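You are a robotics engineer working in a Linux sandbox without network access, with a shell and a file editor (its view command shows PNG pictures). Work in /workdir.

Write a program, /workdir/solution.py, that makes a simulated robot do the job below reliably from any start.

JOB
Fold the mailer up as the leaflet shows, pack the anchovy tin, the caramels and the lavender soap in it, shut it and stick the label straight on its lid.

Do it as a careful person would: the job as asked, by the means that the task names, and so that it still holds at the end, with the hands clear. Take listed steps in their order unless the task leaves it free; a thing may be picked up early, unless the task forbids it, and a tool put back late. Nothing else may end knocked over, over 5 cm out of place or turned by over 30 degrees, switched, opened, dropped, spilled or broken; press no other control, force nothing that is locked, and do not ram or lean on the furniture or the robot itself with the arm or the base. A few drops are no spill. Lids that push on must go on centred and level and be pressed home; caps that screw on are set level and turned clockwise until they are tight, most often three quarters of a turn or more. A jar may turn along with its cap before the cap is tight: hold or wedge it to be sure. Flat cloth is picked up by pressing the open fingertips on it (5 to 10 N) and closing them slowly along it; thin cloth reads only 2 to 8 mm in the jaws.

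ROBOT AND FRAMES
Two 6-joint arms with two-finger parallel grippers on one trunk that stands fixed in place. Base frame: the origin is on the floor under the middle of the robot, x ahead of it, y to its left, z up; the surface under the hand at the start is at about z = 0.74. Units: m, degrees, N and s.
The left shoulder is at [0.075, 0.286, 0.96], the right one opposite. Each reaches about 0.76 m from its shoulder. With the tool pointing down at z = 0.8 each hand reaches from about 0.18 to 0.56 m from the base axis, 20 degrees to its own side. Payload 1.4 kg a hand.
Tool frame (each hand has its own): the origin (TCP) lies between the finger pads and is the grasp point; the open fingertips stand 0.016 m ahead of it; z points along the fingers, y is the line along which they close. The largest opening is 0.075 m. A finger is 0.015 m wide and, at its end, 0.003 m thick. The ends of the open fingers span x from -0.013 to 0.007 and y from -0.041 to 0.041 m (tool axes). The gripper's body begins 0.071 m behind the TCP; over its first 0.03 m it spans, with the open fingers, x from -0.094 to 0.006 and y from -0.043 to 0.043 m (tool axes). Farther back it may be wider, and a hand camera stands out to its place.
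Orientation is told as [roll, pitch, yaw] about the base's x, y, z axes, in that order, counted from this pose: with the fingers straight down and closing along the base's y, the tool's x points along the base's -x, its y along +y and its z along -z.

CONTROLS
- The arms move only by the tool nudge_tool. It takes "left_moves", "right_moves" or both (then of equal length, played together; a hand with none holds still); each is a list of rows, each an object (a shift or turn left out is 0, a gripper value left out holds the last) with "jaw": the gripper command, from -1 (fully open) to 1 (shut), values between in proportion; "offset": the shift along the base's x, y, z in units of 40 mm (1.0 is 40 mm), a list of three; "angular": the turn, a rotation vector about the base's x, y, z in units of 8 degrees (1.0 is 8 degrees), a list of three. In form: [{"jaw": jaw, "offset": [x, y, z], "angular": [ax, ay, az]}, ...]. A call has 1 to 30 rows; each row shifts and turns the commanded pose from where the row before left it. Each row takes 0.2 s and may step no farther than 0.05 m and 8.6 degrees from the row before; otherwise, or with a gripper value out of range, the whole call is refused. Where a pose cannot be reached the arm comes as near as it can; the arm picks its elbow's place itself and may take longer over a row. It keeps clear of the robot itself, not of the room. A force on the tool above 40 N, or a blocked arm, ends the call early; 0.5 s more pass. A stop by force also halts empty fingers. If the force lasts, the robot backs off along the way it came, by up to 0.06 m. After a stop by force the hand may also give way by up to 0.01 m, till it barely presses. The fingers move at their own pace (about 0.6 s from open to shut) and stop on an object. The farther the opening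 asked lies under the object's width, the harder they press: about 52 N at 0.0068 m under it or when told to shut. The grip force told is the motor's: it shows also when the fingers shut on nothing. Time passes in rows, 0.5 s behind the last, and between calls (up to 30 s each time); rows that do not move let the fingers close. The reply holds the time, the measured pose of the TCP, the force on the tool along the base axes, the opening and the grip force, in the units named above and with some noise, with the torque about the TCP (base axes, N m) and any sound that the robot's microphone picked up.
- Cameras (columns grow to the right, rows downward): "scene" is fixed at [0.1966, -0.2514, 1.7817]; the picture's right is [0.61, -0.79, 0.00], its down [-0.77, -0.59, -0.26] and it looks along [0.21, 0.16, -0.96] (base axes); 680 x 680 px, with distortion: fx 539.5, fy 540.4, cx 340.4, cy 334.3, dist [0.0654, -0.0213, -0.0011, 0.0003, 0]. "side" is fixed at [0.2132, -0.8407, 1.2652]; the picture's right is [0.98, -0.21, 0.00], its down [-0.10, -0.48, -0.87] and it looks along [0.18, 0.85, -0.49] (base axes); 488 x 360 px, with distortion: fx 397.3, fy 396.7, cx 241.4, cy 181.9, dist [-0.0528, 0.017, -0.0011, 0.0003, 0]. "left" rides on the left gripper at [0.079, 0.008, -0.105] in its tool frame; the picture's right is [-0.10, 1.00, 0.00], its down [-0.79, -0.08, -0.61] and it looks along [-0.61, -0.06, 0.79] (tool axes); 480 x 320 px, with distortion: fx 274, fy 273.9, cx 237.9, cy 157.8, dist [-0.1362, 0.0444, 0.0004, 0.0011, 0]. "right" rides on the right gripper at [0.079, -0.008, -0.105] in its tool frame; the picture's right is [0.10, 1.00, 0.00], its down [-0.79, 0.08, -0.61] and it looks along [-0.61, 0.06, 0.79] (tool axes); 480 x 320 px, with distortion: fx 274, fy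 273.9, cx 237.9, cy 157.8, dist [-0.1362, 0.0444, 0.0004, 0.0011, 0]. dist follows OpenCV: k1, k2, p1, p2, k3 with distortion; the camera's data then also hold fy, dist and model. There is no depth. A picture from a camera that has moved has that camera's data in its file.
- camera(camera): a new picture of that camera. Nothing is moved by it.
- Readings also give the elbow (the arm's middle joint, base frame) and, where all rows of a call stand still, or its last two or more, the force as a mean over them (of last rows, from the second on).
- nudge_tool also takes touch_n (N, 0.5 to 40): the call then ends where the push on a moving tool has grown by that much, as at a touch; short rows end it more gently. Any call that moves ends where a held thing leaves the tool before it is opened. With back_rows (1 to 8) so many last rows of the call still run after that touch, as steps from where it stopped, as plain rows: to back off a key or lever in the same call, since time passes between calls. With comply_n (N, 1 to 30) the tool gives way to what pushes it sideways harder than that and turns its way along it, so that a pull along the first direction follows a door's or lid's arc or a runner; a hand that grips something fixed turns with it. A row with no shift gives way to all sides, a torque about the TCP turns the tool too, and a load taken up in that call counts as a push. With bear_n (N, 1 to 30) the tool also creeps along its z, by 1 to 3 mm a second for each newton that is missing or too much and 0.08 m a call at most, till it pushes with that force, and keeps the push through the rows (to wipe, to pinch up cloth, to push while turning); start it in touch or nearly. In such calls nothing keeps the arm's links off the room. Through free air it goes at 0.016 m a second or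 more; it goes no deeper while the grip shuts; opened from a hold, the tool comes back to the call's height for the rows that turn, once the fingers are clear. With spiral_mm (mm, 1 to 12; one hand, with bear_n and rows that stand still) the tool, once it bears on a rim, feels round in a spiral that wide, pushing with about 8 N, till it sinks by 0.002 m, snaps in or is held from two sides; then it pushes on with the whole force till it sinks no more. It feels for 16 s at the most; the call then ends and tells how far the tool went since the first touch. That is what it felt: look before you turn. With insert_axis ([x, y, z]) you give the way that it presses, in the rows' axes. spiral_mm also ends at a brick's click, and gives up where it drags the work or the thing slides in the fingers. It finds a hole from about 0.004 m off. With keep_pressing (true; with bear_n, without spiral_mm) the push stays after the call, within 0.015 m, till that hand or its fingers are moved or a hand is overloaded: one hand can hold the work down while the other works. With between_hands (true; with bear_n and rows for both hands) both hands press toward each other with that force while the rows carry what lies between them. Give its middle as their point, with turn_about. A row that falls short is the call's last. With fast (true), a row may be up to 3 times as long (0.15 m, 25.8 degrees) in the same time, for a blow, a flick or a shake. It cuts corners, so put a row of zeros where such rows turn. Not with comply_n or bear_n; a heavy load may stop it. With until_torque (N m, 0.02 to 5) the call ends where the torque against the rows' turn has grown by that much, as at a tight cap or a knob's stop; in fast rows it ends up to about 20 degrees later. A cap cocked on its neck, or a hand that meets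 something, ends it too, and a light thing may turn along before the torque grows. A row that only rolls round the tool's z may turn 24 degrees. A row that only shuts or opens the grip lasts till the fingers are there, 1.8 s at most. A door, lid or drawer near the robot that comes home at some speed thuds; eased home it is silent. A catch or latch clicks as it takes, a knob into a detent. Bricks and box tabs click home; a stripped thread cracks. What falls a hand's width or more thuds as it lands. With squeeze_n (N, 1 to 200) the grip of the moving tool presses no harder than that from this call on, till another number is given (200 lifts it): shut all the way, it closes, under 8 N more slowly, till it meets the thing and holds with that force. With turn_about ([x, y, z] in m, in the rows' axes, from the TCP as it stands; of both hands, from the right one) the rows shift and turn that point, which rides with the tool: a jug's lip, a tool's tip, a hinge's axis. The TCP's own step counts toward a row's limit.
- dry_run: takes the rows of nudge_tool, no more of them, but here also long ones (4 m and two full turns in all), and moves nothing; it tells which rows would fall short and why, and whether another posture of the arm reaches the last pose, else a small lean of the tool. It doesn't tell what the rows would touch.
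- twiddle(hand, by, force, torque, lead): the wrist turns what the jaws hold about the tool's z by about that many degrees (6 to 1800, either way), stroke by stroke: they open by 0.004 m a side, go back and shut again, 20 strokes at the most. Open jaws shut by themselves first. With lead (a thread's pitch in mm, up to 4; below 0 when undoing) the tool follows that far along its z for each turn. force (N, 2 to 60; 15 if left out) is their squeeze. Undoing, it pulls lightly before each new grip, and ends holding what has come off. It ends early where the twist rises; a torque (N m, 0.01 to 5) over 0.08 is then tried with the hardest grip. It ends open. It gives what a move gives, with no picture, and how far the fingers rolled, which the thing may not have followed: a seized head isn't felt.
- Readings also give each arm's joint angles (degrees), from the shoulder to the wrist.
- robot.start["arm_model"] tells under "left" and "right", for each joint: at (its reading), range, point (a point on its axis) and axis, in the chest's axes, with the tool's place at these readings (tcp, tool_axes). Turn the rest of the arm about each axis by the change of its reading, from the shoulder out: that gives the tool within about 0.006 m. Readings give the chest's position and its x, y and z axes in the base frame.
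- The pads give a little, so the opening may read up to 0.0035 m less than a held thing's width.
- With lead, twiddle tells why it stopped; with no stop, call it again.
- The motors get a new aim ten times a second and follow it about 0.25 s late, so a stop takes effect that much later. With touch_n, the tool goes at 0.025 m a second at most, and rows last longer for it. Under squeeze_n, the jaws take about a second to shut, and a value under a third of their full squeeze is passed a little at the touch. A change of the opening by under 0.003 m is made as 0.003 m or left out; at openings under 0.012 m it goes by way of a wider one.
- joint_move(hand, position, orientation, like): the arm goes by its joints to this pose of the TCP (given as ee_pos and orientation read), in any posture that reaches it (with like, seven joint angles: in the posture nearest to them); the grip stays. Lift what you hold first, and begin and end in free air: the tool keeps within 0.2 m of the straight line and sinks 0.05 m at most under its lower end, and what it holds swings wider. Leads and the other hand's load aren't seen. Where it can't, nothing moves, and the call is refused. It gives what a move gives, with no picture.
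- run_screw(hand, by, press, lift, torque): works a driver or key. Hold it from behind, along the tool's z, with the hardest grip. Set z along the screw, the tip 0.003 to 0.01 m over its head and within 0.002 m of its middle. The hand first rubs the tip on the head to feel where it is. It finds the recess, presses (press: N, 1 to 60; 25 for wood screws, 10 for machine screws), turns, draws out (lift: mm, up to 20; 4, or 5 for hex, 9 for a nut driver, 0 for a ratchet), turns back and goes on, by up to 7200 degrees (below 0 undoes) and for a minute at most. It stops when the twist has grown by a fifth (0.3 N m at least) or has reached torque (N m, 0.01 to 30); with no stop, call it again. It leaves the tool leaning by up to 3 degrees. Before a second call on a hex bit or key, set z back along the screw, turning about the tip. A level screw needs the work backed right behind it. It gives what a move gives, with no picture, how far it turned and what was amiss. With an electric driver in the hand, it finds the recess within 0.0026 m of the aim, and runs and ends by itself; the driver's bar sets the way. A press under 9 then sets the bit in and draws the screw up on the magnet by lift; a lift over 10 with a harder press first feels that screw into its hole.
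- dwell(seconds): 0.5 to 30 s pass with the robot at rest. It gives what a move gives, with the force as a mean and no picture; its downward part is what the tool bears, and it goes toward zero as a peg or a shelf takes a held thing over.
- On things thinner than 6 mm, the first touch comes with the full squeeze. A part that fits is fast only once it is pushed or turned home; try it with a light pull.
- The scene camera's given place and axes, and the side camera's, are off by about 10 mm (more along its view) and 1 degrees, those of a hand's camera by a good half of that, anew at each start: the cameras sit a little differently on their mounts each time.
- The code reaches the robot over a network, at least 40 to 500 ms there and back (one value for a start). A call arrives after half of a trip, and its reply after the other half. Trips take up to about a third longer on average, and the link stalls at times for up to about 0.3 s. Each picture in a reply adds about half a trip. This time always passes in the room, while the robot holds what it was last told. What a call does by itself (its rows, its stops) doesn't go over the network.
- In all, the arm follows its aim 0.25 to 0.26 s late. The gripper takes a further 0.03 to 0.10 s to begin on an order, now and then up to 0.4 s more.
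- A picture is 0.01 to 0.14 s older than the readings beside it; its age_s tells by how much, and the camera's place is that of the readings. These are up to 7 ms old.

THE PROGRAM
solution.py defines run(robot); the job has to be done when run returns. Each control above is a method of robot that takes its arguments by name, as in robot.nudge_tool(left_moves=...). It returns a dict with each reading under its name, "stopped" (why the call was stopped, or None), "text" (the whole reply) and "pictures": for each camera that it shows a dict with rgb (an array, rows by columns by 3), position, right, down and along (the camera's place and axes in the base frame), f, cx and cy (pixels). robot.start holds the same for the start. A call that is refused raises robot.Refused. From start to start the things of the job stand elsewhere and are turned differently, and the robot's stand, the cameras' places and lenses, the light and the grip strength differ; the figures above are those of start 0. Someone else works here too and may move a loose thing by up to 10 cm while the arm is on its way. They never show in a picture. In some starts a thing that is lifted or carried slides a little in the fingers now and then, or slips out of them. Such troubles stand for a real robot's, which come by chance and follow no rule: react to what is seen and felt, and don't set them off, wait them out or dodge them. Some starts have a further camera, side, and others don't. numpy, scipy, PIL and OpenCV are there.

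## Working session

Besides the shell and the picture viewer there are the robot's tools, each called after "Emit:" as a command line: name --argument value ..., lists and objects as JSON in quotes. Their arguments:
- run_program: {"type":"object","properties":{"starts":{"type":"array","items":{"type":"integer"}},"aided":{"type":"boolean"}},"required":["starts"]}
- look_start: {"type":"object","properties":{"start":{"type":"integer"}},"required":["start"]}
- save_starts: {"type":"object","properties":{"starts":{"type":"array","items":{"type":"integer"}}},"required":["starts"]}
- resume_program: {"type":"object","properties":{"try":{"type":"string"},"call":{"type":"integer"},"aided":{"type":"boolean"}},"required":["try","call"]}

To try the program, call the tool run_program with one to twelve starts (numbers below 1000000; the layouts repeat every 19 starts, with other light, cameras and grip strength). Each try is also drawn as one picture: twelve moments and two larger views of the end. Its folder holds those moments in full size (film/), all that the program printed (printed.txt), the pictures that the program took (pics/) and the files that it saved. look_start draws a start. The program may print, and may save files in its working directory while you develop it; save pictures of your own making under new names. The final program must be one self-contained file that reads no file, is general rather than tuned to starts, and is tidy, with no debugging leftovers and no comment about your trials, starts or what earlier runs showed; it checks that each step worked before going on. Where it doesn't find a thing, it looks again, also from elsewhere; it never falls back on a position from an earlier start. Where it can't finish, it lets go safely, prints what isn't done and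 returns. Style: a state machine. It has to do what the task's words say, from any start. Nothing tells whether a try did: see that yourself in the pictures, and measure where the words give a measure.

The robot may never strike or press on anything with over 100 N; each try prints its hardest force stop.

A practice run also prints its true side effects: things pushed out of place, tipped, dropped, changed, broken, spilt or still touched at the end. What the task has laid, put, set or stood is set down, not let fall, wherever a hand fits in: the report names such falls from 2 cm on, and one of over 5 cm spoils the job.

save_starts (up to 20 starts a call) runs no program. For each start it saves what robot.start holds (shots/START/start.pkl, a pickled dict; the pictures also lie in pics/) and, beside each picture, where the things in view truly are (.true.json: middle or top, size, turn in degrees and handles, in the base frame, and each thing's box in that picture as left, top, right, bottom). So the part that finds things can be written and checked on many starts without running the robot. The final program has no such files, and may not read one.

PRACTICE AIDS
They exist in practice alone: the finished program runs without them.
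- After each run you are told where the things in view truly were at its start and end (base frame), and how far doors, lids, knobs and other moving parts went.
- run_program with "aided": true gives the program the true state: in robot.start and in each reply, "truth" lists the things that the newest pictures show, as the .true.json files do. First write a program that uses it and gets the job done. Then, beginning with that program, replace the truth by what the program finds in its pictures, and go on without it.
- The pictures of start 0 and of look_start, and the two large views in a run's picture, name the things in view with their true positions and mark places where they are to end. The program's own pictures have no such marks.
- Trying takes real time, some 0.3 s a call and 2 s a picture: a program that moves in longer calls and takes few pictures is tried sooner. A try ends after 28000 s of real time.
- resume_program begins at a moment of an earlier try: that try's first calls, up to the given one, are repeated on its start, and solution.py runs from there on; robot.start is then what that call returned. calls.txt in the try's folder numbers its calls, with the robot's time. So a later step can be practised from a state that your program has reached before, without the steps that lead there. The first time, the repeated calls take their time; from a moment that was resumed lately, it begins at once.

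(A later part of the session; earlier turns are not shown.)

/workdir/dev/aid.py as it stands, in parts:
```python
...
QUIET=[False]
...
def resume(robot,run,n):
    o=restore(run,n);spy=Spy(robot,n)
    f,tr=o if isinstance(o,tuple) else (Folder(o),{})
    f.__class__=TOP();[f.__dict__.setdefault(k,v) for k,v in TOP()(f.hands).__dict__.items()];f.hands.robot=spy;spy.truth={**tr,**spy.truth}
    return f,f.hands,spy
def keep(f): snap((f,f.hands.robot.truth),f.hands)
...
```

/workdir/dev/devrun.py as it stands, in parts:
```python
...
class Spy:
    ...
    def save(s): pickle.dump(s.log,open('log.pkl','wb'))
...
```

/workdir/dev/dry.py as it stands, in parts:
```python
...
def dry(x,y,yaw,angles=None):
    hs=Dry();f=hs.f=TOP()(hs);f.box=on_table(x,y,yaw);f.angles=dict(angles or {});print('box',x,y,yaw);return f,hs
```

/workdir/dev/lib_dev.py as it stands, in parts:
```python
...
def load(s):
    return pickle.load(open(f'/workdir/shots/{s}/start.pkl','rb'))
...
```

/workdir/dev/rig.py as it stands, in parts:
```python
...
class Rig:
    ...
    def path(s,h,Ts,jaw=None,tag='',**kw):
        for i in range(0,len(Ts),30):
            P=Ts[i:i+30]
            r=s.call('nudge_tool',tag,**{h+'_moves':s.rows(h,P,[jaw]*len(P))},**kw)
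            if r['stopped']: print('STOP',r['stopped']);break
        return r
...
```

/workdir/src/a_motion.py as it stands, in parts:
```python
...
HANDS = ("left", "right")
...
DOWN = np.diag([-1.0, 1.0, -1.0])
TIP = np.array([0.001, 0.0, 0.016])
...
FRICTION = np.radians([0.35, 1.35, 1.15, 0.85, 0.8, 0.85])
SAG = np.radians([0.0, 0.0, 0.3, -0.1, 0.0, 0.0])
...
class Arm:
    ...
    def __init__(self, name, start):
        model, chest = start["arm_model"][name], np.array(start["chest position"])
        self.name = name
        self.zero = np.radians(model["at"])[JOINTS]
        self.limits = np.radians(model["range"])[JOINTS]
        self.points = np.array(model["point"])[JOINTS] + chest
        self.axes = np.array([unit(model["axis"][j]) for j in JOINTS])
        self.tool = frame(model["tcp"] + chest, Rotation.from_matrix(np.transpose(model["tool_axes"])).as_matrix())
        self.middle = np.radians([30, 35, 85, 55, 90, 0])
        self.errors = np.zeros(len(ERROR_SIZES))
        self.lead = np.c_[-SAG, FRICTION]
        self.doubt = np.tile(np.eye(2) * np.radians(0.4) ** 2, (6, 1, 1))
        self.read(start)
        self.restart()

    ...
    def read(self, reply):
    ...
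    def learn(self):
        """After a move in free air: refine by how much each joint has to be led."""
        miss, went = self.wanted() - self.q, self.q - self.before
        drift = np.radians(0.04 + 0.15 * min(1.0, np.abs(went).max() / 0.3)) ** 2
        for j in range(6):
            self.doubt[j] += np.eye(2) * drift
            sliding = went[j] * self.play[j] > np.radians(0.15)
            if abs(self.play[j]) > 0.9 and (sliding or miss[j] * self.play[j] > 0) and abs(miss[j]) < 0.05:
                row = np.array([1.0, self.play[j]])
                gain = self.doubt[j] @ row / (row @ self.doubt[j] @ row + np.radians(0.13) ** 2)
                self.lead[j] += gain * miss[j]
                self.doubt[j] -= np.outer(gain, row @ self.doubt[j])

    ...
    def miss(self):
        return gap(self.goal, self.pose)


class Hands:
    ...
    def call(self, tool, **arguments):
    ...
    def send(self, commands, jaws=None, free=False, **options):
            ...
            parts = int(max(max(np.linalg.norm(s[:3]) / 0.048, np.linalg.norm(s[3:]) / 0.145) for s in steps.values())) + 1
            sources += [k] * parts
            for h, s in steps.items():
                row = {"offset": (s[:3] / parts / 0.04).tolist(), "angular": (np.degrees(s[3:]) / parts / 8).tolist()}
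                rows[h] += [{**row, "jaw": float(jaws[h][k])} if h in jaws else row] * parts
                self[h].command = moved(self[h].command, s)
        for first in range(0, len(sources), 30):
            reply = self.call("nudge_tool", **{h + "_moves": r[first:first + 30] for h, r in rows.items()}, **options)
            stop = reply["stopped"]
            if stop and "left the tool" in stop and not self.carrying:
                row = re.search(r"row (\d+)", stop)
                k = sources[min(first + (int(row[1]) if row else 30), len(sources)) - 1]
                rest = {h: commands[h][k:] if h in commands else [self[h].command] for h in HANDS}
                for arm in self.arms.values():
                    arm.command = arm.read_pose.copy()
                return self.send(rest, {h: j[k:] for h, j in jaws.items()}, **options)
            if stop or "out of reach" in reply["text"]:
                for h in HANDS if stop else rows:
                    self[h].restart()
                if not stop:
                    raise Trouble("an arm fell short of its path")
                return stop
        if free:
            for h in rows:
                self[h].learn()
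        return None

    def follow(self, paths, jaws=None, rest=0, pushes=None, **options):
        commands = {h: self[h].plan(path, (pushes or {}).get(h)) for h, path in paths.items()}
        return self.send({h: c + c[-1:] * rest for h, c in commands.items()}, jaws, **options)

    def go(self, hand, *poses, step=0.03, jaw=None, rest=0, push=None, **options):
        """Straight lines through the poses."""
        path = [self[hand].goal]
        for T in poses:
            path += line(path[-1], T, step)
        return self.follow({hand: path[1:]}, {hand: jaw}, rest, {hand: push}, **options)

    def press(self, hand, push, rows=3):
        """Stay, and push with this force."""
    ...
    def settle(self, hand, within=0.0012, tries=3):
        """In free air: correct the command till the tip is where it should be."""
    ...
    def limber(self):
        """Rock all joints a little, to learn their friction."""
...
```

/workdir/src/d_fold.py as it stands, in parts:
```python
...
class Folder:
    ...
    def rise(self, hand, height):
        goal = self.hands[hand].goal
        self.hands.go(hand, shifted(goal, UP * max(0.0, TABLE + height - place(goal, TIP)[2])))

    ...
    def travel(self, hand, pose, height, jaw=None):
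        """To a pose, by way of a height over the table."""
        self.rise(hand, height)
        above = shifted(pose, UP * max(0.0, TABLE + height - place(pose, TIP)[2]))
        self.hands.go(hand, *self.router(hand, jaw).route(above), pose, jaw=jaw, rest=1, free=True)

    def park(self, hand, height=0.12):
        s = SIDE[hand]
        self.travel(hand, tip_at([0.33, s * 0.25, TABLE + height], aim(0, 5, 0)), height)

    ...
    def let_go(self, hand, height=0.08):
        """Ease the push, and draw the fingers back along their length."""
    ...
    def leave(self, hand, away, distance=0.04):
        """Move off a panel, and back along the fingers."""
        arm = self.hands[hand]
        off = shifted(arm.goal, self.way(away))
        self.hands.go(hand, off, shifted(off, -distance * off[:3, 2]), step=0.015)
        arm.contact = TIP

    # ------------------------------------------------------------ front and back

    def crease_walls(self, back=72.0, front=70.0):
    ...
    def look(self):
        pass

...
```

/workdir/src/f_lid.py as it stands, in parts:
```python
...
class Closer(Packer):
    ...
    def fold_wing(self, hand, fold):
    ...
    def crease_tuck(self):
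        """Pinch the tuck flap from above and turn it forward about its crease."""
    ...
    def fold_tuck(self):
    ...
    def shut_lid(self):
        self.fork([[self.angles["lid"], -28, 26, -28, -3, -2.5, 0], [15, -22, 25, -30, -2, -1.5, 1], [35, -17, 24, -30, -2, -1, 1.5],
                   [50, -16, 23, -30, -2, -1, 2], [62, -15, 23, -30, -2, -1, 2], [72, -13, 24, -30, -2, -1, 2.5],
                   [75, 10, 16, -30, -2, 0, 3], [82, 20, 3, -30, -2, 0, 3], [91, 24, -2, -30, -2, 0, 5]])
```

View /workdir/start0/pics/000_scene.png

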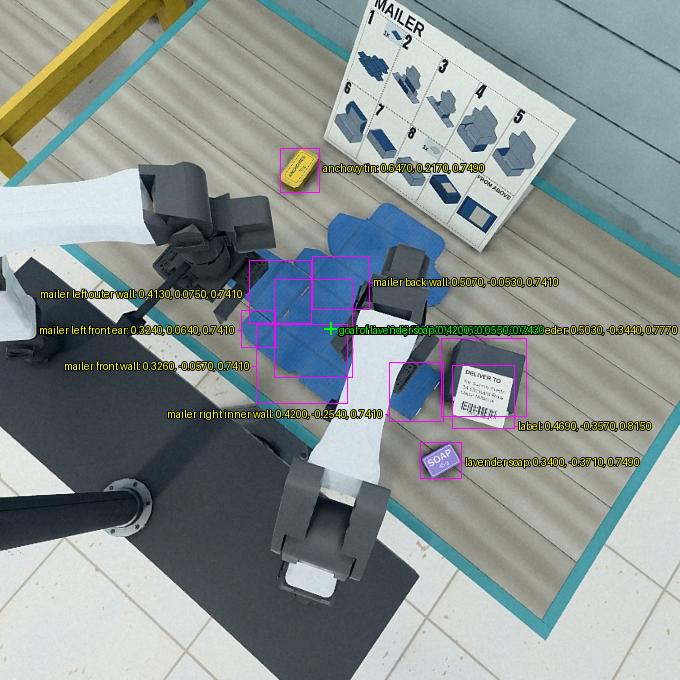

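```bash
cd /workdir; cat dev/crop.py dev/check.py dev/dry.py dev/opt.py dev/o_tuck.py dev/t17.py; sed -n 680,720p runs/060_start5/calls.txt | cut -c1-160
```

```text
import sys,glob,cv2,numpy as np
run,cam,x0,y0,x1,y1,k,cols=sys.argv[1],sys.argv[2],*map(int,sys.argv[3:9])
fs=sorted(glob.glob(glob.glob(f'/workdir/runs/{int(run):03d}_*')[0]+f'/pics/*_{cam}.png'));ims=[]
for f in fs:
    im=cv2.resize(cv2.imread(f)[y0:y1,x0:x1],None,fx=k,fy=k,interpolation=cv2.INTER_CUBIC);cv2.putText(im,f[-len(cam)-8:-len(cam)-5],(3,16),0,.55,(0,0,255),2);ims.append(im)
while len(ims)%cols: ims.append(ims[0]*0)
cv2.imwrite('/workdir/pics/m.png',np.vstack([np.hstack(ims[i:i+cols]) for i in range(0,len(ims),cols)]))
"""Offline clearance checks."""
from devrun import *
from sol import *
_st=pickle.load(open('/workdir/shots/5/start.pkl','rb'))
ARM={h:Arm(h,_st) for h in HANDS}
SEED={'right':np.radians([30,35,85,45,90,20]),'left':np.radians([-30,35,85,45,90,-20])}
def frames(arm,q):
    T,p,a=arm.chain(q)
    d=p[3]-p[2];d=d-a[3]*(d@a[3]);d=turn(a[3]*np.arctan2(0.06,0.245))@unit(d)
    return np.array([frame(p[3],np.c_[d,a[3],np.cross(d,a[3])]),frame(p[3],np.c_[-a[4],a[3],np.cross(-a[4],a[3])]),frame(p[5],np.c_[-a[4],np.cross(a[5],-a[4]),a[5]]),T])
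def _model():
    M=[('fore',0,x,0,.007,.05,0,0) for x in (-.2,-.165,-.125,-.085,-.045)]+[('elbow',0,-.25,0,-.044,.066,0,0),('j4',1,-.036,0,.027,.047,0,0),('j5',1,.07,0,-.067,.031,0,0),('rail',3,-.1,.034,-.099,.013,1,0),('l4',1,.045,0,-.03,.035,0,0)]
    M+=[('j4',1,0,.012,0,.033,1,0),('l4',1,.03,0,-.04,.03,0,0),('j5',1,.04,0,-.074,.033,0,0),('l5',2,0,0,-.03,.03,0,0),('wrist',3,-.044,0,-.14,.031,0,0),('wrist',3,-.044,0,-.11,.031,0,0)]
    M+=[('body',3,x,y,-.086,.015,1,0) for x in (-.08,-.056,-.032,-.009) for y in (.01,.029)]+[('rail',3,-.085,.035,-.105,.016,1,0),('rail',3,-.044,.04,-.1,.014,1,0)]
    M+=[('cam',3,.088,0,-.115,.025,0,0),('stalk',3,.04,0,-.125,.012,0,0)]
    for z,t in ((-.06,.024),(-.045,.017),(-.03,.011),(-.018,.008),(-.008,.006),(0.002,.0045),(.010,.0035)):
        r=max(t/2,.003);back=np.interp(z,[-.058,-.03,.016],[-.094,-.047,-.005])+r*1.3
        for x in np.linspace(.007-r,min(back,.007-r),int((.007-back)/max(1.5*r,.008))+2): M.append(('finger' if z<-.01 else 'tip',3,x,t-r,z,r,1,1))
    M+=[(m[0],m[1],m[2],-m[3],m[4],m[5],m[6],-m[7]) for m in M if m[6]]
    return np.array([m[0] for m in M]),np.array([m[1:] for m in M])
NAME,MOD=_model();RAD=MOD[:,4];LINK=MOD[:,0].astype(int)
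def spheres(h,q,opening):
    F=frames(ARM[h],q)[LINK];p=MOD[:,1:4].copy();p[:,1]+=MOD[:,6]*opening/2
    return np.einsum('nij,nj->ni',F[:,:3,:3],p)+F[:,:3,3]
def body(S):
    e=np.stack([S[:,0]-0.16,np.maximum(S[:,2]-0.865,0.79-S[:,2])],-1)
    d=np.linalg.norm(np.maximum(e,0),axis=-1)+np.minimum(e.max(-1),0)
    sh=np.linalg.norm(np.c_[S[:,0]-0.065,abs(S[:,1])-0.3,np.maximum(S[:,2]-0.96,0)],axis=1)-0.055
    return np.minimum(d,sh)-RAD
def poly_dist(P,poly):
    a=poly;b=np.roll(poly,-1,0);d=b-a;v=P[:,None,:2]-a
    t=np.clip((v*d).sum(-1)/(d*d).sum(-1),0,1);e=np.linalg.norm(v-t[...,None]*d,axis=-1).min(1)
    c=((a[:,1]>P[:,1,None])!=(b[:,1]>P[:,1,None]))&(v[...,0]<d[:,0]*v[...,1]/np.where(d[:,1]==0,1e-9,d[:,1]))
    return np.hypot(np.where(c.sum(1)%2,0,e),P[:,2]-CARD/2)-CARD/2
def panel_gaps(S,B,angles):
    T=folded(angles);return {n:poly_dist(place(inverse(B@T[n]),S),PANELS[n][3])-RAD for n in PANELS}
def clear(B,angles,poses,openings=None,touch=None,seeds=None,push=None):
    """poses: hand -> pose in the box frame. Returns dict of margins (mm / deg) with names."""
    out={};S={};C={}
    for h,P in poses.items():
        q=ARM[h].solve(B@P,(seeds or SEED)[h]);room=ARM[h].room(q)
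        out[h[0]+' room']=(room,'' if q is None else 'j%d'%np.minimum(q-ARM[h].limits[:,0],ARM[h].limits[:,1]-q).argmin())
        if q is None: continue
        if seeds: seeds[h]=q
        S[h]=spheres(h,q,(openings or {}).get(h,0));qc=q+ARM[h].levers(q).T@(B[:3,:3]@np.array((push or {}).get(h,[0,0,0.])))/STIFFNESS;C[h]=spheres(h,qc,(openings or {}).get(h,0));b=np.minimum(body(S[h]),body(C[h]));out[h[0]+' room']=(min(room,ARM[h].room(qc)+5),out[h[0]+' room'][1]);out[h[0]+' robot']=(b.min()*1e3,NAME[b.argmin()])
        t=np.where(MOD[:,3]*(LINK==3)+(LINK!=3)*-1>-0.035,1,S[h][:,2]-TABLE-RAD);out[h[0]+' table']=(t.min()*1e3,NAME[t.argmin()])
        best=(999,'')
        for n,d in panel_gaps(S[h],B,angles).items():
            if n in (touch or {}).get(h,()): d=np.where((NAME=='tip')|(NAME=='finger'),1,d)
            elif abs(folded(angles)[n][2,2]-1)<1e-6 and abs(folded(angles)[n][2,3])<1e-6: continue
            best=min(best,(d.min()*1e3,f'{NAME[d.argmin()]}/{n}'))
        out[h[0]+' card']=best
    if len(S)==2:
        d=np.min([np.linalg.norm(X['left'][:,None]-Y['right'][None],axis=-1) for X in (S,C) for Y in (S,C)],0)-RAD[:,None]-RAD;a,b=np.unravel_index(d.argmin(),d.shape)
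        out['hands']=(d.min()*1e3,f'{NAME[a]}/{NAME[b]}')
    return out
def report(title,frames_):
    """frames_: list of clear() results; prints the worst of each."""
    worst={}
    for k,f in enumerate(frames_):
        for n,(v,w) in f.items():
            if n not in worst or v<worst[n][0]: worst[n]=(v,w,k)
    print(title,'|',' | '.join(f'{n} {v:.0f} {w}@{k}' for n,(v,w,k) in worst.items() if v<(25 if 'room' in n or 'table' in n else 40)))
"""Runs Folder moves offline and reports the least clearances, line by line of the source."""
from check import *
import inspect,copy
class Dry(Hands):
    def __init__(s,f=None):
        s.arms={h:copy.deepcopy(ARM[h]) for h in HANDS};s.log={};s.f=f;s.reply={'left_grip_force':0,'right_grip_force':0};s.heard='';s.jaw={h:0.075 for h in HANDS};s.things=[]
        for h in HANDS:
            a=s.arms[h];a.q=a.solve(tip_at([0.33,SIDE[h]*0.25,TABLE+0.12],aim(0,5,0)),SEED[h]);a.read_pose=a.chain(a.q)[0];a.restart()
    def call(s,*a,**k): return {'stopped':None,'text':''}
    def send(s,*a,**k): pass
    def picture(s,c): pass
    def settle(s,*a,**k): pass
    def grip(s,hand,jaw,**k): s.jaw[hand]=s[hand].opening=(1-jaw)/2*0.075
    def follow(s,paths,jaws=None,rest=0,pushes=None,**k):
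        st=[x for x in inspect.stack(0)[1:] if x.function not in ('go','press','<module>')]
        where='/'.join(f'{x.function}:{x.lineno}' if i==0 else x.function for i,x in enumerate(st[::-1]) if '/src/' in x.filename or True)
        st=[x for x in st[::-1] if '/src/' in x.filename];where='/'.join(f'{x.function}:{x.lineno}' for x in st[:1])+''.join('/'+x.function for x in st[1:2])
        for h,j in (jaws or {}).items():
            if j is not None: s.grip(h,np.mean(j))
        n=max(len(p) for p in paths.values());P={}
        for h,p in paths.items():
            u=(pushes or {}).get(h);u=np.zeros(3) if u is None else np.asarray(u,float);P[h]=u if u.ndim==2 else np.linspace(s[h].push,u,len(p)+1)[1:]
        for k in range(n):
            for h,p in paths.items():
                if k<len(p):
                    a=s[h];q=a.solve(p[k],a.goal_q);a.goal=p[k];a.push=P[h][k]
                    if q is not None and a.room(q)>-15: a.goal_q=a.q=q
                    else: s.note(where,h[0]+' room',-90,'')
            s.check(where,paths)
    def note(s,where,k,v,w):
        d=s.log.setdefault(where,{})
        if k not in d or v<d[k][0]: d[k]=(v,w)
    def check(s,where,moving):
        f=s.f;S={};C={};B=f.box@(inverse(folded(f.angles)['back']) if f.lifted else np.eye(4));F=folded(f.angles)
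        for h in HANDS:
            a=s[h];q=a.q;qc=q+a.levers(q).T@a.push/STIFFNESS;S[h]=spheres(h,q,s.jaw[h]);C[h]=spheres(h,qc,s.jaw[h])
            if h in moving:
                s.note(where,h[0]+' room',min(a.room(q),a.room(qc)+5),'j%d'%np.minimum(q-a.limits[:,0],a.limits[:,1]-q).argmin())
                b=np.minimum(body(S[h]),body(C[h]));s.note(where,h[0]+' robot',b.min()*1e3,NAME[b.argmin()])
                t=np.where((NAME=='tip')|(NAME=='finger'),1,S[h][:,2]-TABLE-RAD);s.note(where,h[0]+' table',t.min()*1e3,NAME[t.argmin()])
            for n,d in panel_gaps(S[h],B,f.angles).items():
                T=B@F[n]
                if abs(T[2,2]-1)<1e-6 and abs(T[2,3]-TABLE)<1e-6: continue
                for kind,m in (('card',NAME!='tip'),('tip',NAME=='tip')):
                    e=np.where(m,d,1);s.note(where,f'{h[0]} {kind}',e.min()*1e3,f'{NAME[e.argmin()]}/{n}')
        d=np.min([np.linalg.norm(X['left'][:,None]-Y['right'][None],axis=-1) for X in (S,C) for Y in (S,C)],0)-RAD[:,None]-RAD;a,b=np.unravel_index(d.argmin(),d.shape)
        s.note(where,'hands',d.min()*1e3,f'{NAME[a]}/{NAME[b]}')
    def report(s,lim=dict(room=12,robot=25,table=24,card=8,hands=30,tip=-99)):
        seen=set()
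        for w,d in s.log.items():
            t=[f'{k} {v:.0f} {n}' for k,(v,n) in d.items() if v<lim[k.split()[-1]]];t=[x for x in t if x not in seen];seen|=set(t)
            if t: print(' ',w,'|',' | '.join(t))
        s.log={}
def dry(x,y,yaw,angles=None):
    hs=Dry();f=hs.f=TOP()(hs);f.box=on_table(x,y,yaw);f.angles=dict(angles or {});print('box',x,y,yaw);return f,hs
from check import *
W=dict(room=1.5,robot=1.0,table=2.0,card=1.5,hands=1.0)
def worst(frames_):
    return min((v*W[n.split()[-1]],f'{n} {v:.0f} {w}@{k}') for k,f in enumerate(frames_) for n,(v,w) in f.items())
def search(title,fn,x0,steps,lo,hi,cap=40,cost=lambda x:0,n=160,seed=0):
    """fn(x) -> list of clear() results."""
    rng=np.random.default_rng(seed);x=np.array(x0,float);steps=np.array(steps,float)
    sc=lambda x:min(cap,worst(fn(x))[0])-cost(x);b=sc(x)
    for i in range(n):
        y=np.clip(x+steps*rng.integers(-2,3,len(x))*(rng.random(len(x))<0.4),lo,hi)
        if (y==x).all(): continue
        s=sc(y)
        if s>b: x,b=y,s
    report(f'{title} {x.tolist()} score {b:.0f}',fn(x));return x
from opt import *
A={'front':89,'back':89,**{f'{h} {e}':90 for h in HANDS for e in('front ear','back ear','outer','top','inner','wing')}}
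B=on_table(0.38,0,0)
for h in ('right',):
  for yaw in (90,-90):
    for beta in (-20,0,20,35,50):
        s=SIDE[h];seeds=dict(SEED);o=[]
        for psi in (0,20,40,60,70,80,90,100,110,120,130):
            ang={**A,'tuck':psi}
            T=folded(ang)['tuck'];R=aim(0,psi,0)@DOWN@sided(h,yaw,0,-beta)
            P=tip_at(place(T,[0.247,0,CARD/2]),R)
            c=clear(B,ang,{h:P},touch={h:['tuck']},seeds=seeds)
            o.append('%d:%s'%(psi,'/'.join('%.0f'%min(99,c[k][0]) for k in c if k.split()[1] in('room','robot','card'))))
        print(h,yaw,beta,' '.join(o))
from dry import *
A={'front':89,'back':89,**{f'{h} {e}':90 for h in HANDS for e in('front ear','back ear','outer','top','inner')}}
for pose in ((0.38,-0.011,-7),(0.378,0,4)):
    f,hs=dry(*pose,A)
    f.fold_wing('left',155);f.fold_wing('right',155);hs.report()
    f.crease_tuck();f.fold_tuck();hs.report();f.shut_lid();hs.report()
680 1187.0 s nudge_tool
681 1187.2 s camera
682 1187.6 s camera
683 1188.6 s nudge_tool
684 1190.0 s nudge_tool
685 1191.3 s nudge_tool
686 1195.1 s nudge_tool
687 1198.1 s nudge_tool
688 1199.2 s nudge_tool
689 1200.5 s nudge_tool
690 1201.7 s nudge_tool
691 1204.9 s nudge_tool
692 1206.7 s nudge_tool
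693 1208.4 s nudge_tool
694 1210.4 s nudge_tool
695 1219.1 s dwell
696 1219.3 s camera
697 1219.7 s camera
698 1222.2 s nudge_tool
699 1223.5 s nudge_tool
700 1225.1 s nudge_tool
701 1225.3 s camera
702 1225.7 s camera
703 1226.7 s nudge_tool
704 1228.7 s nudge_tool
705 1230.0 s nudge_tool
706 1231.2 s nudge_tool
707 1232.3 s nudge_tool
708 1233.8 s nudge_tool
709 1235.9 s nudge_tool
710 1237.4 s nudge_tool
711 1239.6 s nudge_tool
712 1241.1 s nudge_tool
713 1241.4 s camera
714 1241.7 s camera
```

```bash
cd /workdir; python3 - <<'E'
import cv2,numpy as np
ims=[cv2.imread(f'runs/060_start5/pics/{n}_side.png') for n in (763,777,783,795)]
ims=[cv2.resize(i[40:300,100:420],None,fx=2,fy=2,interpolation=cv2.INTER_CUBIC) for i in ims]
cv2.imwrite('pics/m.png',np.vstack([np.hstack(ims[:2]),np.hstack(ims[2:])]))
E
```

```text
(no output)
```

View /workdir/pics/m.png

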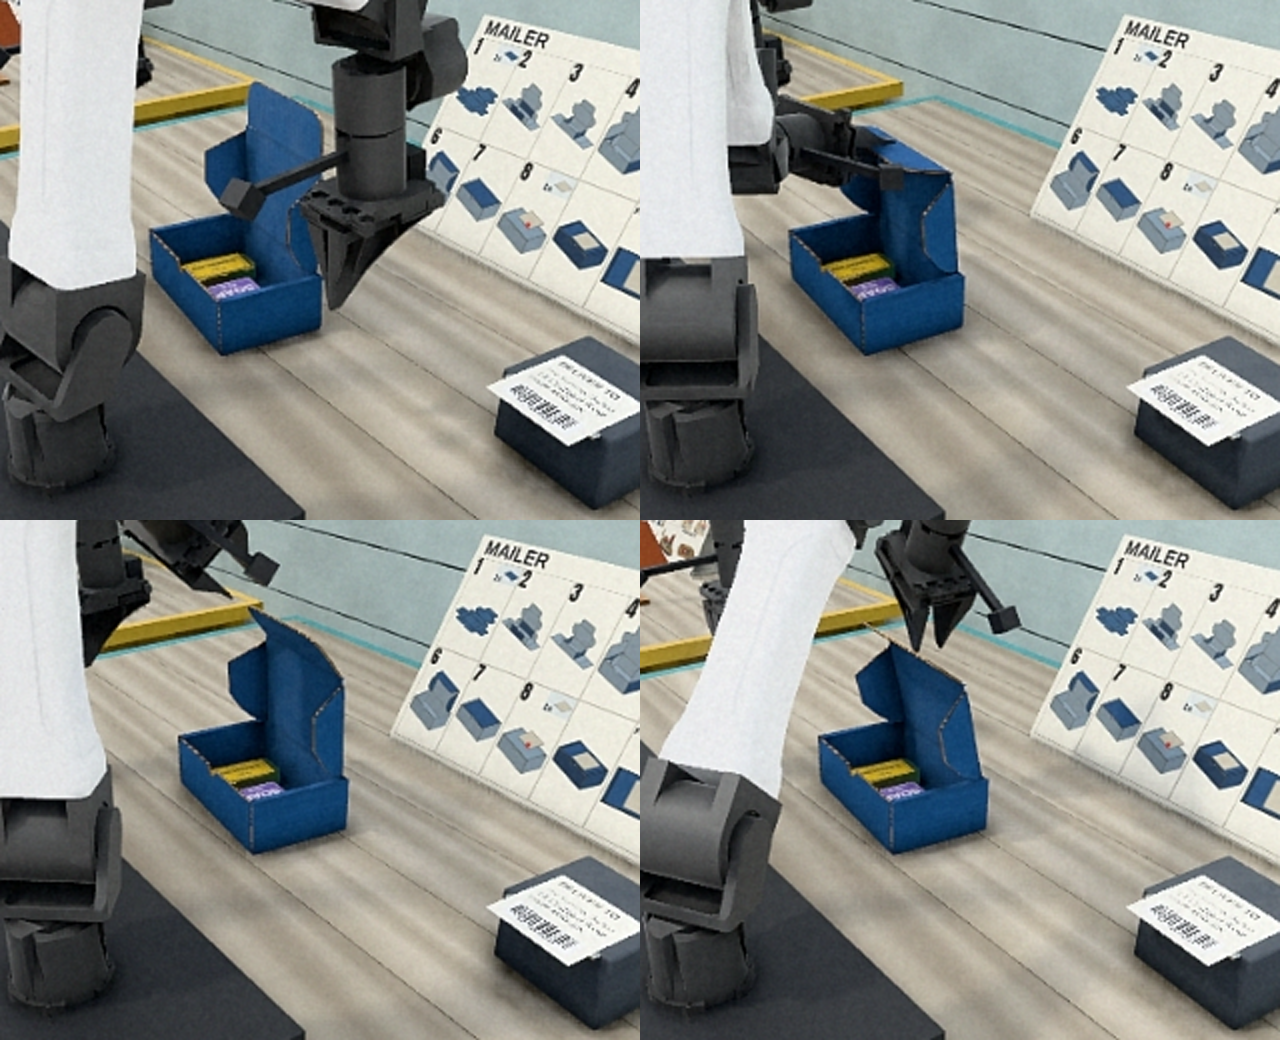

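```bash
cd /workdir; cat > dev/logv.py <<'E'
import sys,pickle,glob,numpy as np
np.set_printoptions(precision=1,suppress=True,linewidth=200)
run,a,b=map(int,sys.argv[1:4]);hands=sys.argv[4:] or ['left','right']
for e in pickle.load(open(glob.glob(f'/workdir/runs/{run:03d}_*')[0]+'/log.pkl','rb')):
    if a<=e['n']<=b:
        r=e['r'];t={x['name']:x for x in r.get('truth',[])}
        m=t.get('mailer');s=' '.join(''.join(w[0] for w in n.split()[1:]).upper()+'=%.0f'%x['now'] for n,x in t.items() if 'now' in x and any(k in n for k in('lid','tuck','back wall')))
        print(e['n'],e['name'][:6],*[f"{h[0]} {np.array(r[h+'_ee_pos'])*1e3} {np.array(r[h+'_orientation'])} o{r[h+'_opening']*1e3:.0f}" for h in hands if h+'_ee_pos' in r],m and (np.array(m['centre'])*1e3,m['yaw']+90,m['tilt']),s,r.get('stopped') or '')
E
python3 dev/logv.py 60 670 702 right; python3 dev/logv.py 59 665 705 right | head -50
```

```text
670 dwell r [414.4 -78.4 866.1] [ 47.7  -8.6 -53.1] o0 (array([379., -11., 741.]), -7.0, 0) RLW=154 L=-5 LLW=92 TF=-0 
671 camera (array([379., -11., 741.]), -7.0, 0) RLW=154 L=-5 LLW=92 TF=-0 
672 camera (array([379., -11., 741.]), -7.0, 0) RLW=154 L=-5 LLW=92 TF=-0 
673 nudge_ r [425.5 -95.4 909.8] [ 35.3  17.6 -45.3] o0 (array([379., -11., 741.]), -7.0, 0) RLW=55 LLW=92 TF=-0 L=-4 BW=88 
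674 nudge_ r [ 400.6 -157.3  941.1] [ 28.9  17.4 -48.9] o0 (array([379., -11., 741.]), -7.0, 0) LLW=92 RLW=66 BW=89 L=-1 TF=-0 
675 nudge_ r [ 398.1 -157.7  941. ] [ 28.3  17.7 -48.8] o0 (array([379., -11., 741.]), -7.0, 0) LLW=92 RLW=66 BW=89 L=-1 TF=-0 
676 nudge_ r [ 398.4 -157.7  941.3] [ 28.4  17.7 -48.8] o0 (array([379., -11., 741.]), -7.0, 0) LLW=92 RLW=66 L=-1 BW=89 TF=-0 
677 nudge_ r [ 398.5 -157.8  941.5] [ 28.4  17.6 -48.8] o0 (array([379., -11., 741.]), -7.0, 0) LLW=92 RLW=66 L=-1 TF=-0 BW=89 
678 nudge_ r [ 399.2 -157.9  942.2] [ 28.5  17.5 -48.8] o0 (array([379., -11., 741.]), -7.0, 0) RLW=66 TF=-0 L=-1 LLW=92 BW=89 
679 nudge_ r [ 399.3 -157.9  942.4] [ 28.5  17.5 -48.8] o0 (array([379., -11., 741.]), -7.0, 0) RLW=66 TF=-0 L=-1 LLW=92 BW=89 
680 nudge_ r [ 330.8 -254.2  876.9] [-1.6 -3.1 -1.9] o0 (array([379., -11., 741.]), -7.0, 0) RLW=66 LLW=92 L=-1 TF=-0 
681 camera (array([379., -11., 741.]), -7.0, 0) RLW=66 LLW=92 L=-1 TF=-0 
682 camera (array([379., -11., 741.]), -7.0, 0) RLW=66 LLW=92 L=-1 TF=-0 
683 nudge_ r [ 330.7 -254.3  876.8] [-1.7 -3.  -1.7] o0 (array([379., -11., 741.]), -7.0, 0) RLW=66 LLW=92 L=-1 TF=-0 
684 nudge_ r [ 330.5 -254.2  876.7] [-1.7 -3.  -1.7] o0 (array([379., -11., 741.]), -7.0, 0) RLW=66 LLW=92 L=-1 TF=-0 
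685 nudge_ r [ 356.6 -250.5  920.6] [-0.8 -8.1 -1.2] o0 (array([379., -11., 741.]), -7.0, 0) RLW=66 LLW=92 TF=-0 L=-1 
686 nudge_ r [ 450.6 -122.5  967.8] [  1.  -28.2  80.9] o40 (array([379., -11., 741.]), -7.0, 0) TF=-0 RLW=66 L=-1 LLW=92 BW=89 
687 nudge_ r [457.9  -6.7 963.5] [  1.7 -28.8  80.6] o40 (array([379., -11., 741.]), -7.0, 0) TF=-0 L=-1 LLW=92 RLW=66 BW=89 
688 nudge_ r [445.  -15.1 939.1] [  5.5 -25.6  78.8] o40 (array([379., -11., 741.]), -7.0, 0) TF=-0 L=-1 LLW=92 RLW=66 BW=89 
689 nudge_ r [458.5  -6.3 962.2] [  2.1 -28.4  80.3] o40 (array([379., -11., 741.]), -7.0, 0) TF=-0 L=-1 LLW=92 RLW=66 BW=89 
690 nudge_ r [448.2 -12.7 943.3] [  4.7 -26.3  79.1] o40 (array([379., -11., 741.]), -7.0, 0) TF=-0 L=-1 LLW=92 RLW=66 BW=89 
691 nudge_ r [448.1 -12.5 943.4] [  4.6 -26.3  79.1] o2 (array([379., -11., 741.]), -7.0, 0) TF=1 L=-2 LLW=92 RLW=66 BW=89 
692 nudge_ r [420.9 -12.3 937.4] [-21.9 -25.3  92. ] o2 (array([378., -12., 741.]), -6.0, 0) TF=15 L=6 LLW=92 RLW=66 BW=90 
693 nudge_ r [414.8 -10.1 928.1] [-51.3 -18.3 104. ] o2 (array([379., -12., 742.]), -6.0, 0) TF=44 L=5 LLW=92 RLW=66 BW=90 
694 nudge_ r [411.5  -7.9 914.7] [-77.3  -7.2 110.5] o2 (array([380., -12., 741.]), -6.0, 0) TF=72 L=5 LLW=92 RLW=66 BW=90 
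695 dwell r [411.4  -8.2 914.5] [-77.6  -6.9 110.6] o2 (array([380., -12., 741.]), -6.0, 0) TF=72 L=5 LLW=92 RLW=66 BW=90 
696 camera (array([380., -12., 741.]), -6.0, 0) TF=72 L=5 LLW=92 RLW=66 BW=90 
697 camera (array([380., -12., 741.]), -6.0, 0) TF=72 L=5 LLW=92 RLW=66 BW=90 
698 nudge_ r [448.   -2.9 955.3] [-46.8 -23.1 100.7] o2 (array([430.,   4., 757.]), -7.0, 11) TF=36 L=-2 LLW=92 RLW=66 BW=90 
699 nudge_ r [447.2  -0.1 956.8] [-46.2 -23.8 100.9] o30 (array([428.,   5., 741.]), -7.0, 0) TF=35 L=1 LLW=92 RLW=67 BW=90 
700 nudge_ r [ 409.3    7.2 1009.3] [-48.  -24.6 102.1] o30 (array([428.,   5., 741.]), -7.0, 0) TF=35 L=1 LLW=92 RLW=67 BW=90 
701 camera (array([428.,   5., 741.]), -7.0, 0) TF=35 L=1 LLW=92 RLW=67 BW=90 
702 camera (array([428.,   5., 741.]), -7.0, 0) TF=35 L=1 LLW=92 RLW=67 BW=90 
665 camera (array([370.,  -7., 741.]), -2.0, 0) RLW=88 LLW=2 
666 nudge_ r [ 332.  -254.9  871. ] [-1.1 -3.3 -1.4] o0 (array([370.,  -7., 741.]), -2.0, 0) RLW=88 LLW=2 
667 nudge_ r [ 331.9 -254.8  871. ] [-1.1 -3.3 -1.4] o0 (array([370.,  -7., 741.]), -2.0, 0) RLW=88 LLW=2 
668 nudge_ r [ 335.6 -253.8  903.3] [-0.9 -4.3 -1.2] o0 (array([370.,  -7., 741.]), -2.0, 0) RLW=88 LLW=2 
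669 nudge_ r [ 423.9 -115.7  947.2] [  3.2 -29.4  84.8] o40 (array([370.,  -7., 741.]), -2.0, 0) RLW=88 TF=-0 L=2 LLW=2 
670 nudge_ r [427.4   3.6 943.5] [  1.6 -29.4  86.4] o40 (array([370.,  -7., 741.]), -2.0, 0) TF=-0 L=2 LLW=2 RLW=88 BW=89 
671 nudge_ r [428.5   3.8 944. ] [  1.3 -29.3  86.3] o2 (array([370.,  -7., 741.]), -2.0, 0) TF=0 L=2 LLW=2 RLW=88 BW=89 
672 nudge_ r [419.    2.6 938.3] [-24.9 -27.3  98.8] o2 (array([370.,  -7., 743.]), -2.0, 1) TF=21 L=5 LLW=2 RLW=88 BW=89 
673 nudge_ r [425.4   4.2 927.4] [-53.3 -19.4 110.3] o2 (array([371.,  -6., 748.]), -2.0, 6) TF=53 L=5 LLW=2 RLW=88 BW=89 
674 nudge_ r [434.8   7.3 910.2] [-79.   -7.4 115.7] o2 (array([371.,  -4., 752.]), -3.0, 11) TF=86 L=5 LLW=2 RLW=88 BW=89 
675 dwell r [433.9   7.  910.2] [-79.7  -7.1 115.8] o2 (array([371.,  -4., 751.]), -3.0, 9) TF=87 L=3 LLW=2 RLW=88 BW=89 
676 camera (array([371.,  -4., 751.]), -3.0, 9) TF=87 L=3 LLW=2 RLW=88 BW=89 
677 camera (array([371.,  -4., 751.]), -3.0, 9) TF=87 L=3 LLW=2 RLW=88 BW=89 
678 nudge_ r [429.1   2.5 933.5] [-53.9 -19.3 109. ] o2 (array([398.,  -7., 744.]), -3.0, 2) TF=46 L=4 LLW=2 RLW=88 BW=90 
679 nudge_ r [427.8   2.  934.6] [-53.6 -19.8 108.8] o30 (array([397.,  -7., 741.]), -4.0, 0) TF=45 L=3 LLW=2 RLW=88 BW=90 
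680 nudge_ r [378.8   7.3 974.8] [-54.2 -19.8 110.1] o30 (array([397.,  -7., 741.]), -4.0, 0) TF=45 L=3 RLW=88 LLW=2 
681 camera (array([397.,  -7., 741.]), -4.0, 0) TF=45 L=3 RLW=88 LLW=2 
682 camera (array([397.,  -7., 741.]), -4.0, 0) TF=45 L=3 RLW=88 LLW=2 
683 nudge_ r [378.    5.4 973.5] [-53.8 -19.5 109.7] o30 (array([397.,  -7., 741.]), -4.0, 0) TF=45 L=3 RLW=88 LLW=2 
684 nudge_ r [446.1  -7.6 975.1] [-24.4 -26.5  95.3] o37 (array([397.,  -7., 741.]), -4.0, 0) TF=45 L=3 RLW=88 LLW=2 BW=90 
685 nudge_ r [450.3  -4.6 954.2] [-18.7 -27.2  92.2] o40 (array([397.,  -7., 741.]), -4.0, 0) TF=47 L=4 LLW=2 RLW=88 BW=90 
686 nudge_ r [449.   -3.6 940.1] [-13.7 -27.5  89.7] o49 (array([397.,  -7., 741.]), -4.0, 0) TF=58 L=10 LLW=2 RLW=88 BW=91 
687 nudge_ r [446.1  -3.7 933.1] [ -8.1 -28.9  87.1] o49 (array([397.,  -7., 741.]), -4.0, 0) TF=75 L=12 LLW=2 RLW=88 BW=91 
688 nudge_ r [443.2  -3.8 927.6] [ -1.4 -29.7  83.9] o41 (array([397.,  -7., 741.]), -4.0, 0) TF=87 L=12 LLW=2 RLW=88 BW=90 
689 nudge_ r [437.4  -3.6 919.9] [  0.4 -30.1  83.4] o29 (array([397.,  -7., 742.]), -4.0, 0) TF=120 L=15 LLW=2 RLW=88 BW=90 
690 camera (array([397.,  -7., 742.]), -4.0, 0) TF=122 L=15 LLW=2 RLW=88 BW=90 
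691 camera (array([397.,  -7., 742.]), -4.0, 0) TF=122 L=15 LLW=2 RLW=88 BW=90 
```

```bash
cd /workdir; python3 - <<'E'
import re
p='src/a_motion.py';s=open(p).read()
s=s.replace('''        self.lead = np.c_[-SAG, FRICTION]
''','''        self.lead = np.c_[-SAG, FRICTION]
''').replace('''    contact = TIP

    def __init__(self, name, start):''','''    contact = TIP
    adrift = False

    def __init__(self, name, start):''')
s=s.replace('''                self.lead[j] += gain * miss[j]
''','''                self.lead[j] = np.clip(self.lead[j] + gain * miss[j], [-0.017, 0.0], [0.017, 0.044])
''')
s=s.replace('''            stop = reply["stopped"]
''','''            stop = reply["stopped"]
            for arm in self.arms.values():
                arm.adrift |= bool(stop)
''')
s=s.replace('''        if free:
            for h in rows:
                self[h].learn()
        return None
''','''        for h in rows:
            if free and not self[h].adrift:
                self[h].learn()
        return None

    def anchor(self, hand):
        """In free air: make sure that the command stands where it is thought to."""
        arm = self[hand]
        angles = Rotation.from_matrix(arm.command[:3, :3] @ DOWN).as_euler("xyz", degrees=True)
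        try:
            self.call("joint_move", hand=hand, position=arm.command[:3, 3].tolist(), orientation=angles.tolist(),
                      like=self.reply[hand + "_joint angles"])
            arm.adrift = False
        except self.robot.Refused:
            arm.adrift = True
''')
open(p,'w').write(s)
p='src/d_fold.py';s=open(p).read()
s=s.replace('''        self.rise(hand, height)
        above =''','''        self.rise(hand, height)
        self.hands.anchor(hand)
        above =''')
open(p,'w').write(s)
p='dev/dry.py';s=open(p).read()
s=s.replace("    def settle(s,*a,**k): pass\n","    def settle(s,*a,**k): pass\n    def anchor(s,*a,**k): pass\n")
open(p,'w').write(s)
E
cat >> dev/aid.py <<'E'
def fresh_leads(hs):
    for h in HANDS:
        a=hs[h];a.lead=np.c_[-SAG,FRICTION];a.doubt=np.tile(np.eye(2)*np.radians(0.4)**2,(6,1,1));hs.anchor(h)
    hs.limber()
    for h in HANDS: print(h,'lead',*np.degrees(hs[h].lead).T)
E
cat > solution.py <<'E'
import sys; sys.path.insert(0,'/workdir/dev')
from aid import *
def run(robot):
    QUIET[0]=True
    f,hs,spy=resume(robot,58,589)
    try:
        fresh_leads(hs)
        f.fold_wing('left',155);f.look()
        f.fold_wing('right',155);f.park('left');f.park('right');f.look();keep(f)
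        f.crease_tuck();f.look();keep(f)
        f.fold_tuck();f.look();keep(f)
        hs.call('dwell',seconds=8)
        f.shut_lid();f.look();keep(f)
        f.let_go('right',0.05);f.park('right');f.look()
        for h in HANDS: print(h,'lead',*np.degrees(hs[h].lead).T)
    except Trouble as e: print('TROUBLE',e)
    finally: spy.save()
E
```

```text
(no output)
```

Emit:
resume_program --try "runs/058_start5" --call 589 --aided true

```text
start 5: the program ran to its end; ended at 1275 s after 148 calls; force stops 0; side effects: none; picture: runs/061_start5/film.png
truly, at the start (base frame, m): mailer middle [0.387, -0.059, 0.741], turned -102.0 degrees; anchovy tin middle [0.393, 0.273, 0.749], turned -74.0 degrees; mailer inside top [0.391, -0.06, 0.743], turned -102.0 degrees; caramels middle [0.613, 0.199, 0.749], turned 107.0 degrees; lavender soap middle [0.326, -0.37, 0.749], turned 77.0 degrees; label middle [0.448, -0.416, 0.815], turned -95.0 degrees; mailer left front ear middle [0.326, 0.078, 0.741], turned to -0.0 degrees (shut 90.0, open 0.0); mailer front wall middle [0.299, -0.04, 0.741], turned to 0.0 degrees (shut 90.0, open 0.0); mailer left outer wall middle [0.415, 0.068, 0.741], turned to -0.0 degrees (shut 90.0, open 0.0); mailer right front ear middle [0.274, -0.159, 0.741], turned to -0.0 degrees (shut 90.0, open 0.0); mailer left wall top middle [0.422, 0.102, 0.741], turned to 0.0 degrees (shut 90.0, open 0.0); mailer right outer wall middle [0.359, -0.186, 0.741], turned to -0.0 degrees (shut 90.0, open 0.0); mailer right wall top middle [0.352, -0.22, 0.741], turned to 0.0 degrees (shut 90.0, open 0.0); mailer left inner wall middle [0.429, 0.135, 0.741], turned to 0.0 degrees (shut 90.0, open 0.0); mailer right inner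 wall middle [0.345, -0.254, 0.741], turned to 0.0 degrees (shut 90.0, open 0.0); mailer right back ear middle [0.448, -0.197, 0.741], turned to 0.0 degrees (shut 90.0, open 0.0)
truly, at the end (base frame, m): mailer middle [0.449, -0.018, 0.741], turned -94.0 degrees; anchovy tin middle [0.447, 0.038, 0.752], turned -7.0 degrees; mailer inside top [0.453, -0.018, 0.743], turned -94.0 degrees; caramels middle [0.437, -0.074, 0.752], turned 176.0 degrees; lavender soap middle [0.433, -0.022, 0.752], turned 174.0 degrees; label middle [0.448, -0.416, 0.815], turned -95.0 degrees; mailer right lid wing middle [0.442, -0.104, 0.826], turned to 91.6 degrees (shut 90.0, open 0.0); mailer right wall top middle [0.442, -0.113, 0.804], turned to 92.1 degrees (shut 90.0, open 0.0); mailer right outer wall middle [0.442, -0.116, 0.773], turned to 89.6 degrees (shut 90.0, open 0.0); mailer left wall top middle [0.455, 0.077, 0.804], turned to 92.9 degrees (shut 90.0, open 0.0); mailer left lid wing middle [0.454, 0.068, 0.826], turned to 91.0 degrees (shut 90.0, open 0.0); mailer left outer wall middle [0.455, 0.08, 0.773], turned to 89.6 degrees (shut 90.0, open 0.0); mailer left inner wall middle [0.455, 0.073, 0.773], turned to 86.5 degrees (shut 90.0, open 0.0); mailer tuck flap middle [0.394, -0.014, 0.881], turned to 41.1 degrees (shut 90.0, open 0.0); label feeder middle [0.484, -0.419, 0.777], turned -95.0 degrees; mailer front wall middle [0.389, -0.014, 0.773], turned to 89.5 degrees (shut 90.0, open 0.0)
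truly, parts that move: mailer left front ear turns from 90 (shut) to 0 (open) degrees: -0 at the start, -0 to -0 on the way, -0 at the end; mailer front wall turns from 90 (shut) to 0 (open) degrees: 0 at the start, 0 to 89.5 on the way, 89.5 at the end; mailer left outer wall turns from 90 (shut) to 0 (open) degrees: -0 at the start, -0 to 90.4 on the way, 89.6 at the end; mailer right front ear turns from 90 (shut) to 0 (open) degrees: -0 at the start, -0 to -0 on the way, -0 at the end; mailer left wall top turns from 90 (shut) to 0 (open) degrees: 0 at the start, 0 to 93.5 on the way, 92.9 at the end; mailer right outer wall turns from 90 (shut) to 0 (open) degrees: -0 at the start, -0 to 90.4 on the way, 89.6 at the end; mailer right wall top turns from 90 (shut) to 0 (open) degrees: 0 at the start, 0 to 93.3 on the way, 92.1 at the end; mailer left inner wall turns from 90 (shut) to 0 (open) degrees: 0 at the start, 0 to 86.5 on the way, 86.5 at the end
e  | BW=90 FW=90 LBE=89 LFE=90 LIW=86 LLW=91 LOW=90 LWT=93 RBE=90 RFE=90 RIW=87 RLW=92 ROW=90 RWT=92 TF=41 | 387 -10 741 y-8 t0
--- snapshot at call 705
[712] forked [0.4, 28, 28, 38, -12] 0.0402 0.1 r [ 51.8  15.9 215.4] miss [-2.2 -0.9 -3.3] felt [-0.2  0.1 -1.1] | TF=42 | 
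[713] forked [0.4, 14, 36, 22, -12] 0.0492 0.0 r [ 47.5  15.4 198.1] miss [-1.8 -0.4 -1. ] felt [-0.2 -0.  -2.6] | BW=91 L=8 TF=48 | 
[714] forked [0.4, -2, 39, 2, -10] 0.0492 0.0 r [ 46.9  14.2 187. ] miss [-3.5  0.8 -7.9] felt [ 0.2  1.1 -6.2] | L=12 TF=51 | 
[715] forked [0.4, -18, 35, -18, -6] 0.0404 1.4 r [ 32.1  14.4 176.1] miss [ 11.5   0.6 -15.1] felt [  2.7   2.3 -10.8] | L=18 TF=60 | 
[716] forked [0.4, -28, 26, -28, -3] 0.03 3.0 r [ 23.2  14.2 172.3] miss [ 23.5   0.8 -21.2] felt [  4.3   3.  -13. ] | L=21 TF=66 | 387 -9 741 y-8 t0
[718] see  | BW=91 FW=90 LBE=89 LFE=90 LIW=86 LLW=91 LOW=90 LWT=93 L=23 RBE=90 RFE=90 RIW=87 RLW=92 ROW=90 RWT=92 TF=66 | 
--- snapshot at call 718
[720] forked [15, -22, 25, -30, -2] 0.0296 0.0 r [ 24.1  17.1 146.4] miss [-0.9 -2.1  0.4] felt [-1.  -0.8 -0.4] | L=46 TF=43 | 432 -12 741 y-7 t0
[721] forked [35, -17, 24, -30, -2] 0.0296 0.2 r [ -9.3   9.8 128.7] miss [5.5 5.2 3.5] felt [ 0.3  0.9 -2.3] | L=56 TF=42 | 
[722] forked [50, -16, 23, -30, -2] 0.0296 0.0 r [-28.1   8.9 106.8] miss [8.8 6.1 7.7] felt [ 0.6  0.4 -1. ] | L=64 TF=44 | 
[723] forked [62, -15, 23, -30, -2] 0.0296 0.1 r [-34.8   8.   88.2] miss [6.4 7.  9.3] felt [-0.2 -0.1  0.9] | L=70 TF=48 | 433 -12 741 y-7 t0
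[724] forked [72, -13, 24, -30, -2] 0.0296 0.1 r [-41.7   6.6  68.3] miss [ 7.7  8.4 13.5] felt [ 0.5  0.1 -0.3] | L=76 TF=49 | 
[725] forked [75, 10, 16, -30, -2] 0.0436 0.2 r [-43.8  13.4  80. ] miss [-1.   1.6  3.6] felt [-1.5 -0.2 -1.4] | L=74 TF=46 | 444 -11 741 y-8 t0
[726] forked [82, 20, 3, -30, -2] 0.0504 0.0 r [-54.   11.2  73.2] miss [3.4 3.8 4.8] felt [-0.2 -0.  -0.7] | L=77 TF=47 | 445 -11 741 y-8 t0
[727] forked [91, 24, -2, -30, -2] 0.0534 0.1 r [-64.7   1.9  52.9] miss [11.4 13.1 10.4] felt [ 1.1  0.8 -3.2] | L=81 | 446 -11 741 y-8 t0
[729] see  | BW=91 FW=90 LBE=89 LFE=90 LIW=86 LLW=91 LOW=90 LWT=93 L=81 RBE=90 RFE=90 RIW=87 RLW=92 ROW=90 RWT=92 TF=47 | 
--- snapshot at call 729
[737] see  | BW=91 FW=90 LBE=89 LFE=90 LIW=86 LLW=91 LOW=90 LWT=93 L=48 RBE=90 RFE=90 RIW=87 RLW=92 ROW=90 RWT=92 TF=41 | 449 -18 741 y-4 t0
left lead [ 0.  -0.  -0.   0.  -0.  -0.1] [0.4 1.3 1.1 0.7 0.9 0.8]
right lead [-0.  -0.  -0.3  0.4  0.  -0.1] [0.4 1.2 1.  0.5 0.6 0.7]
```

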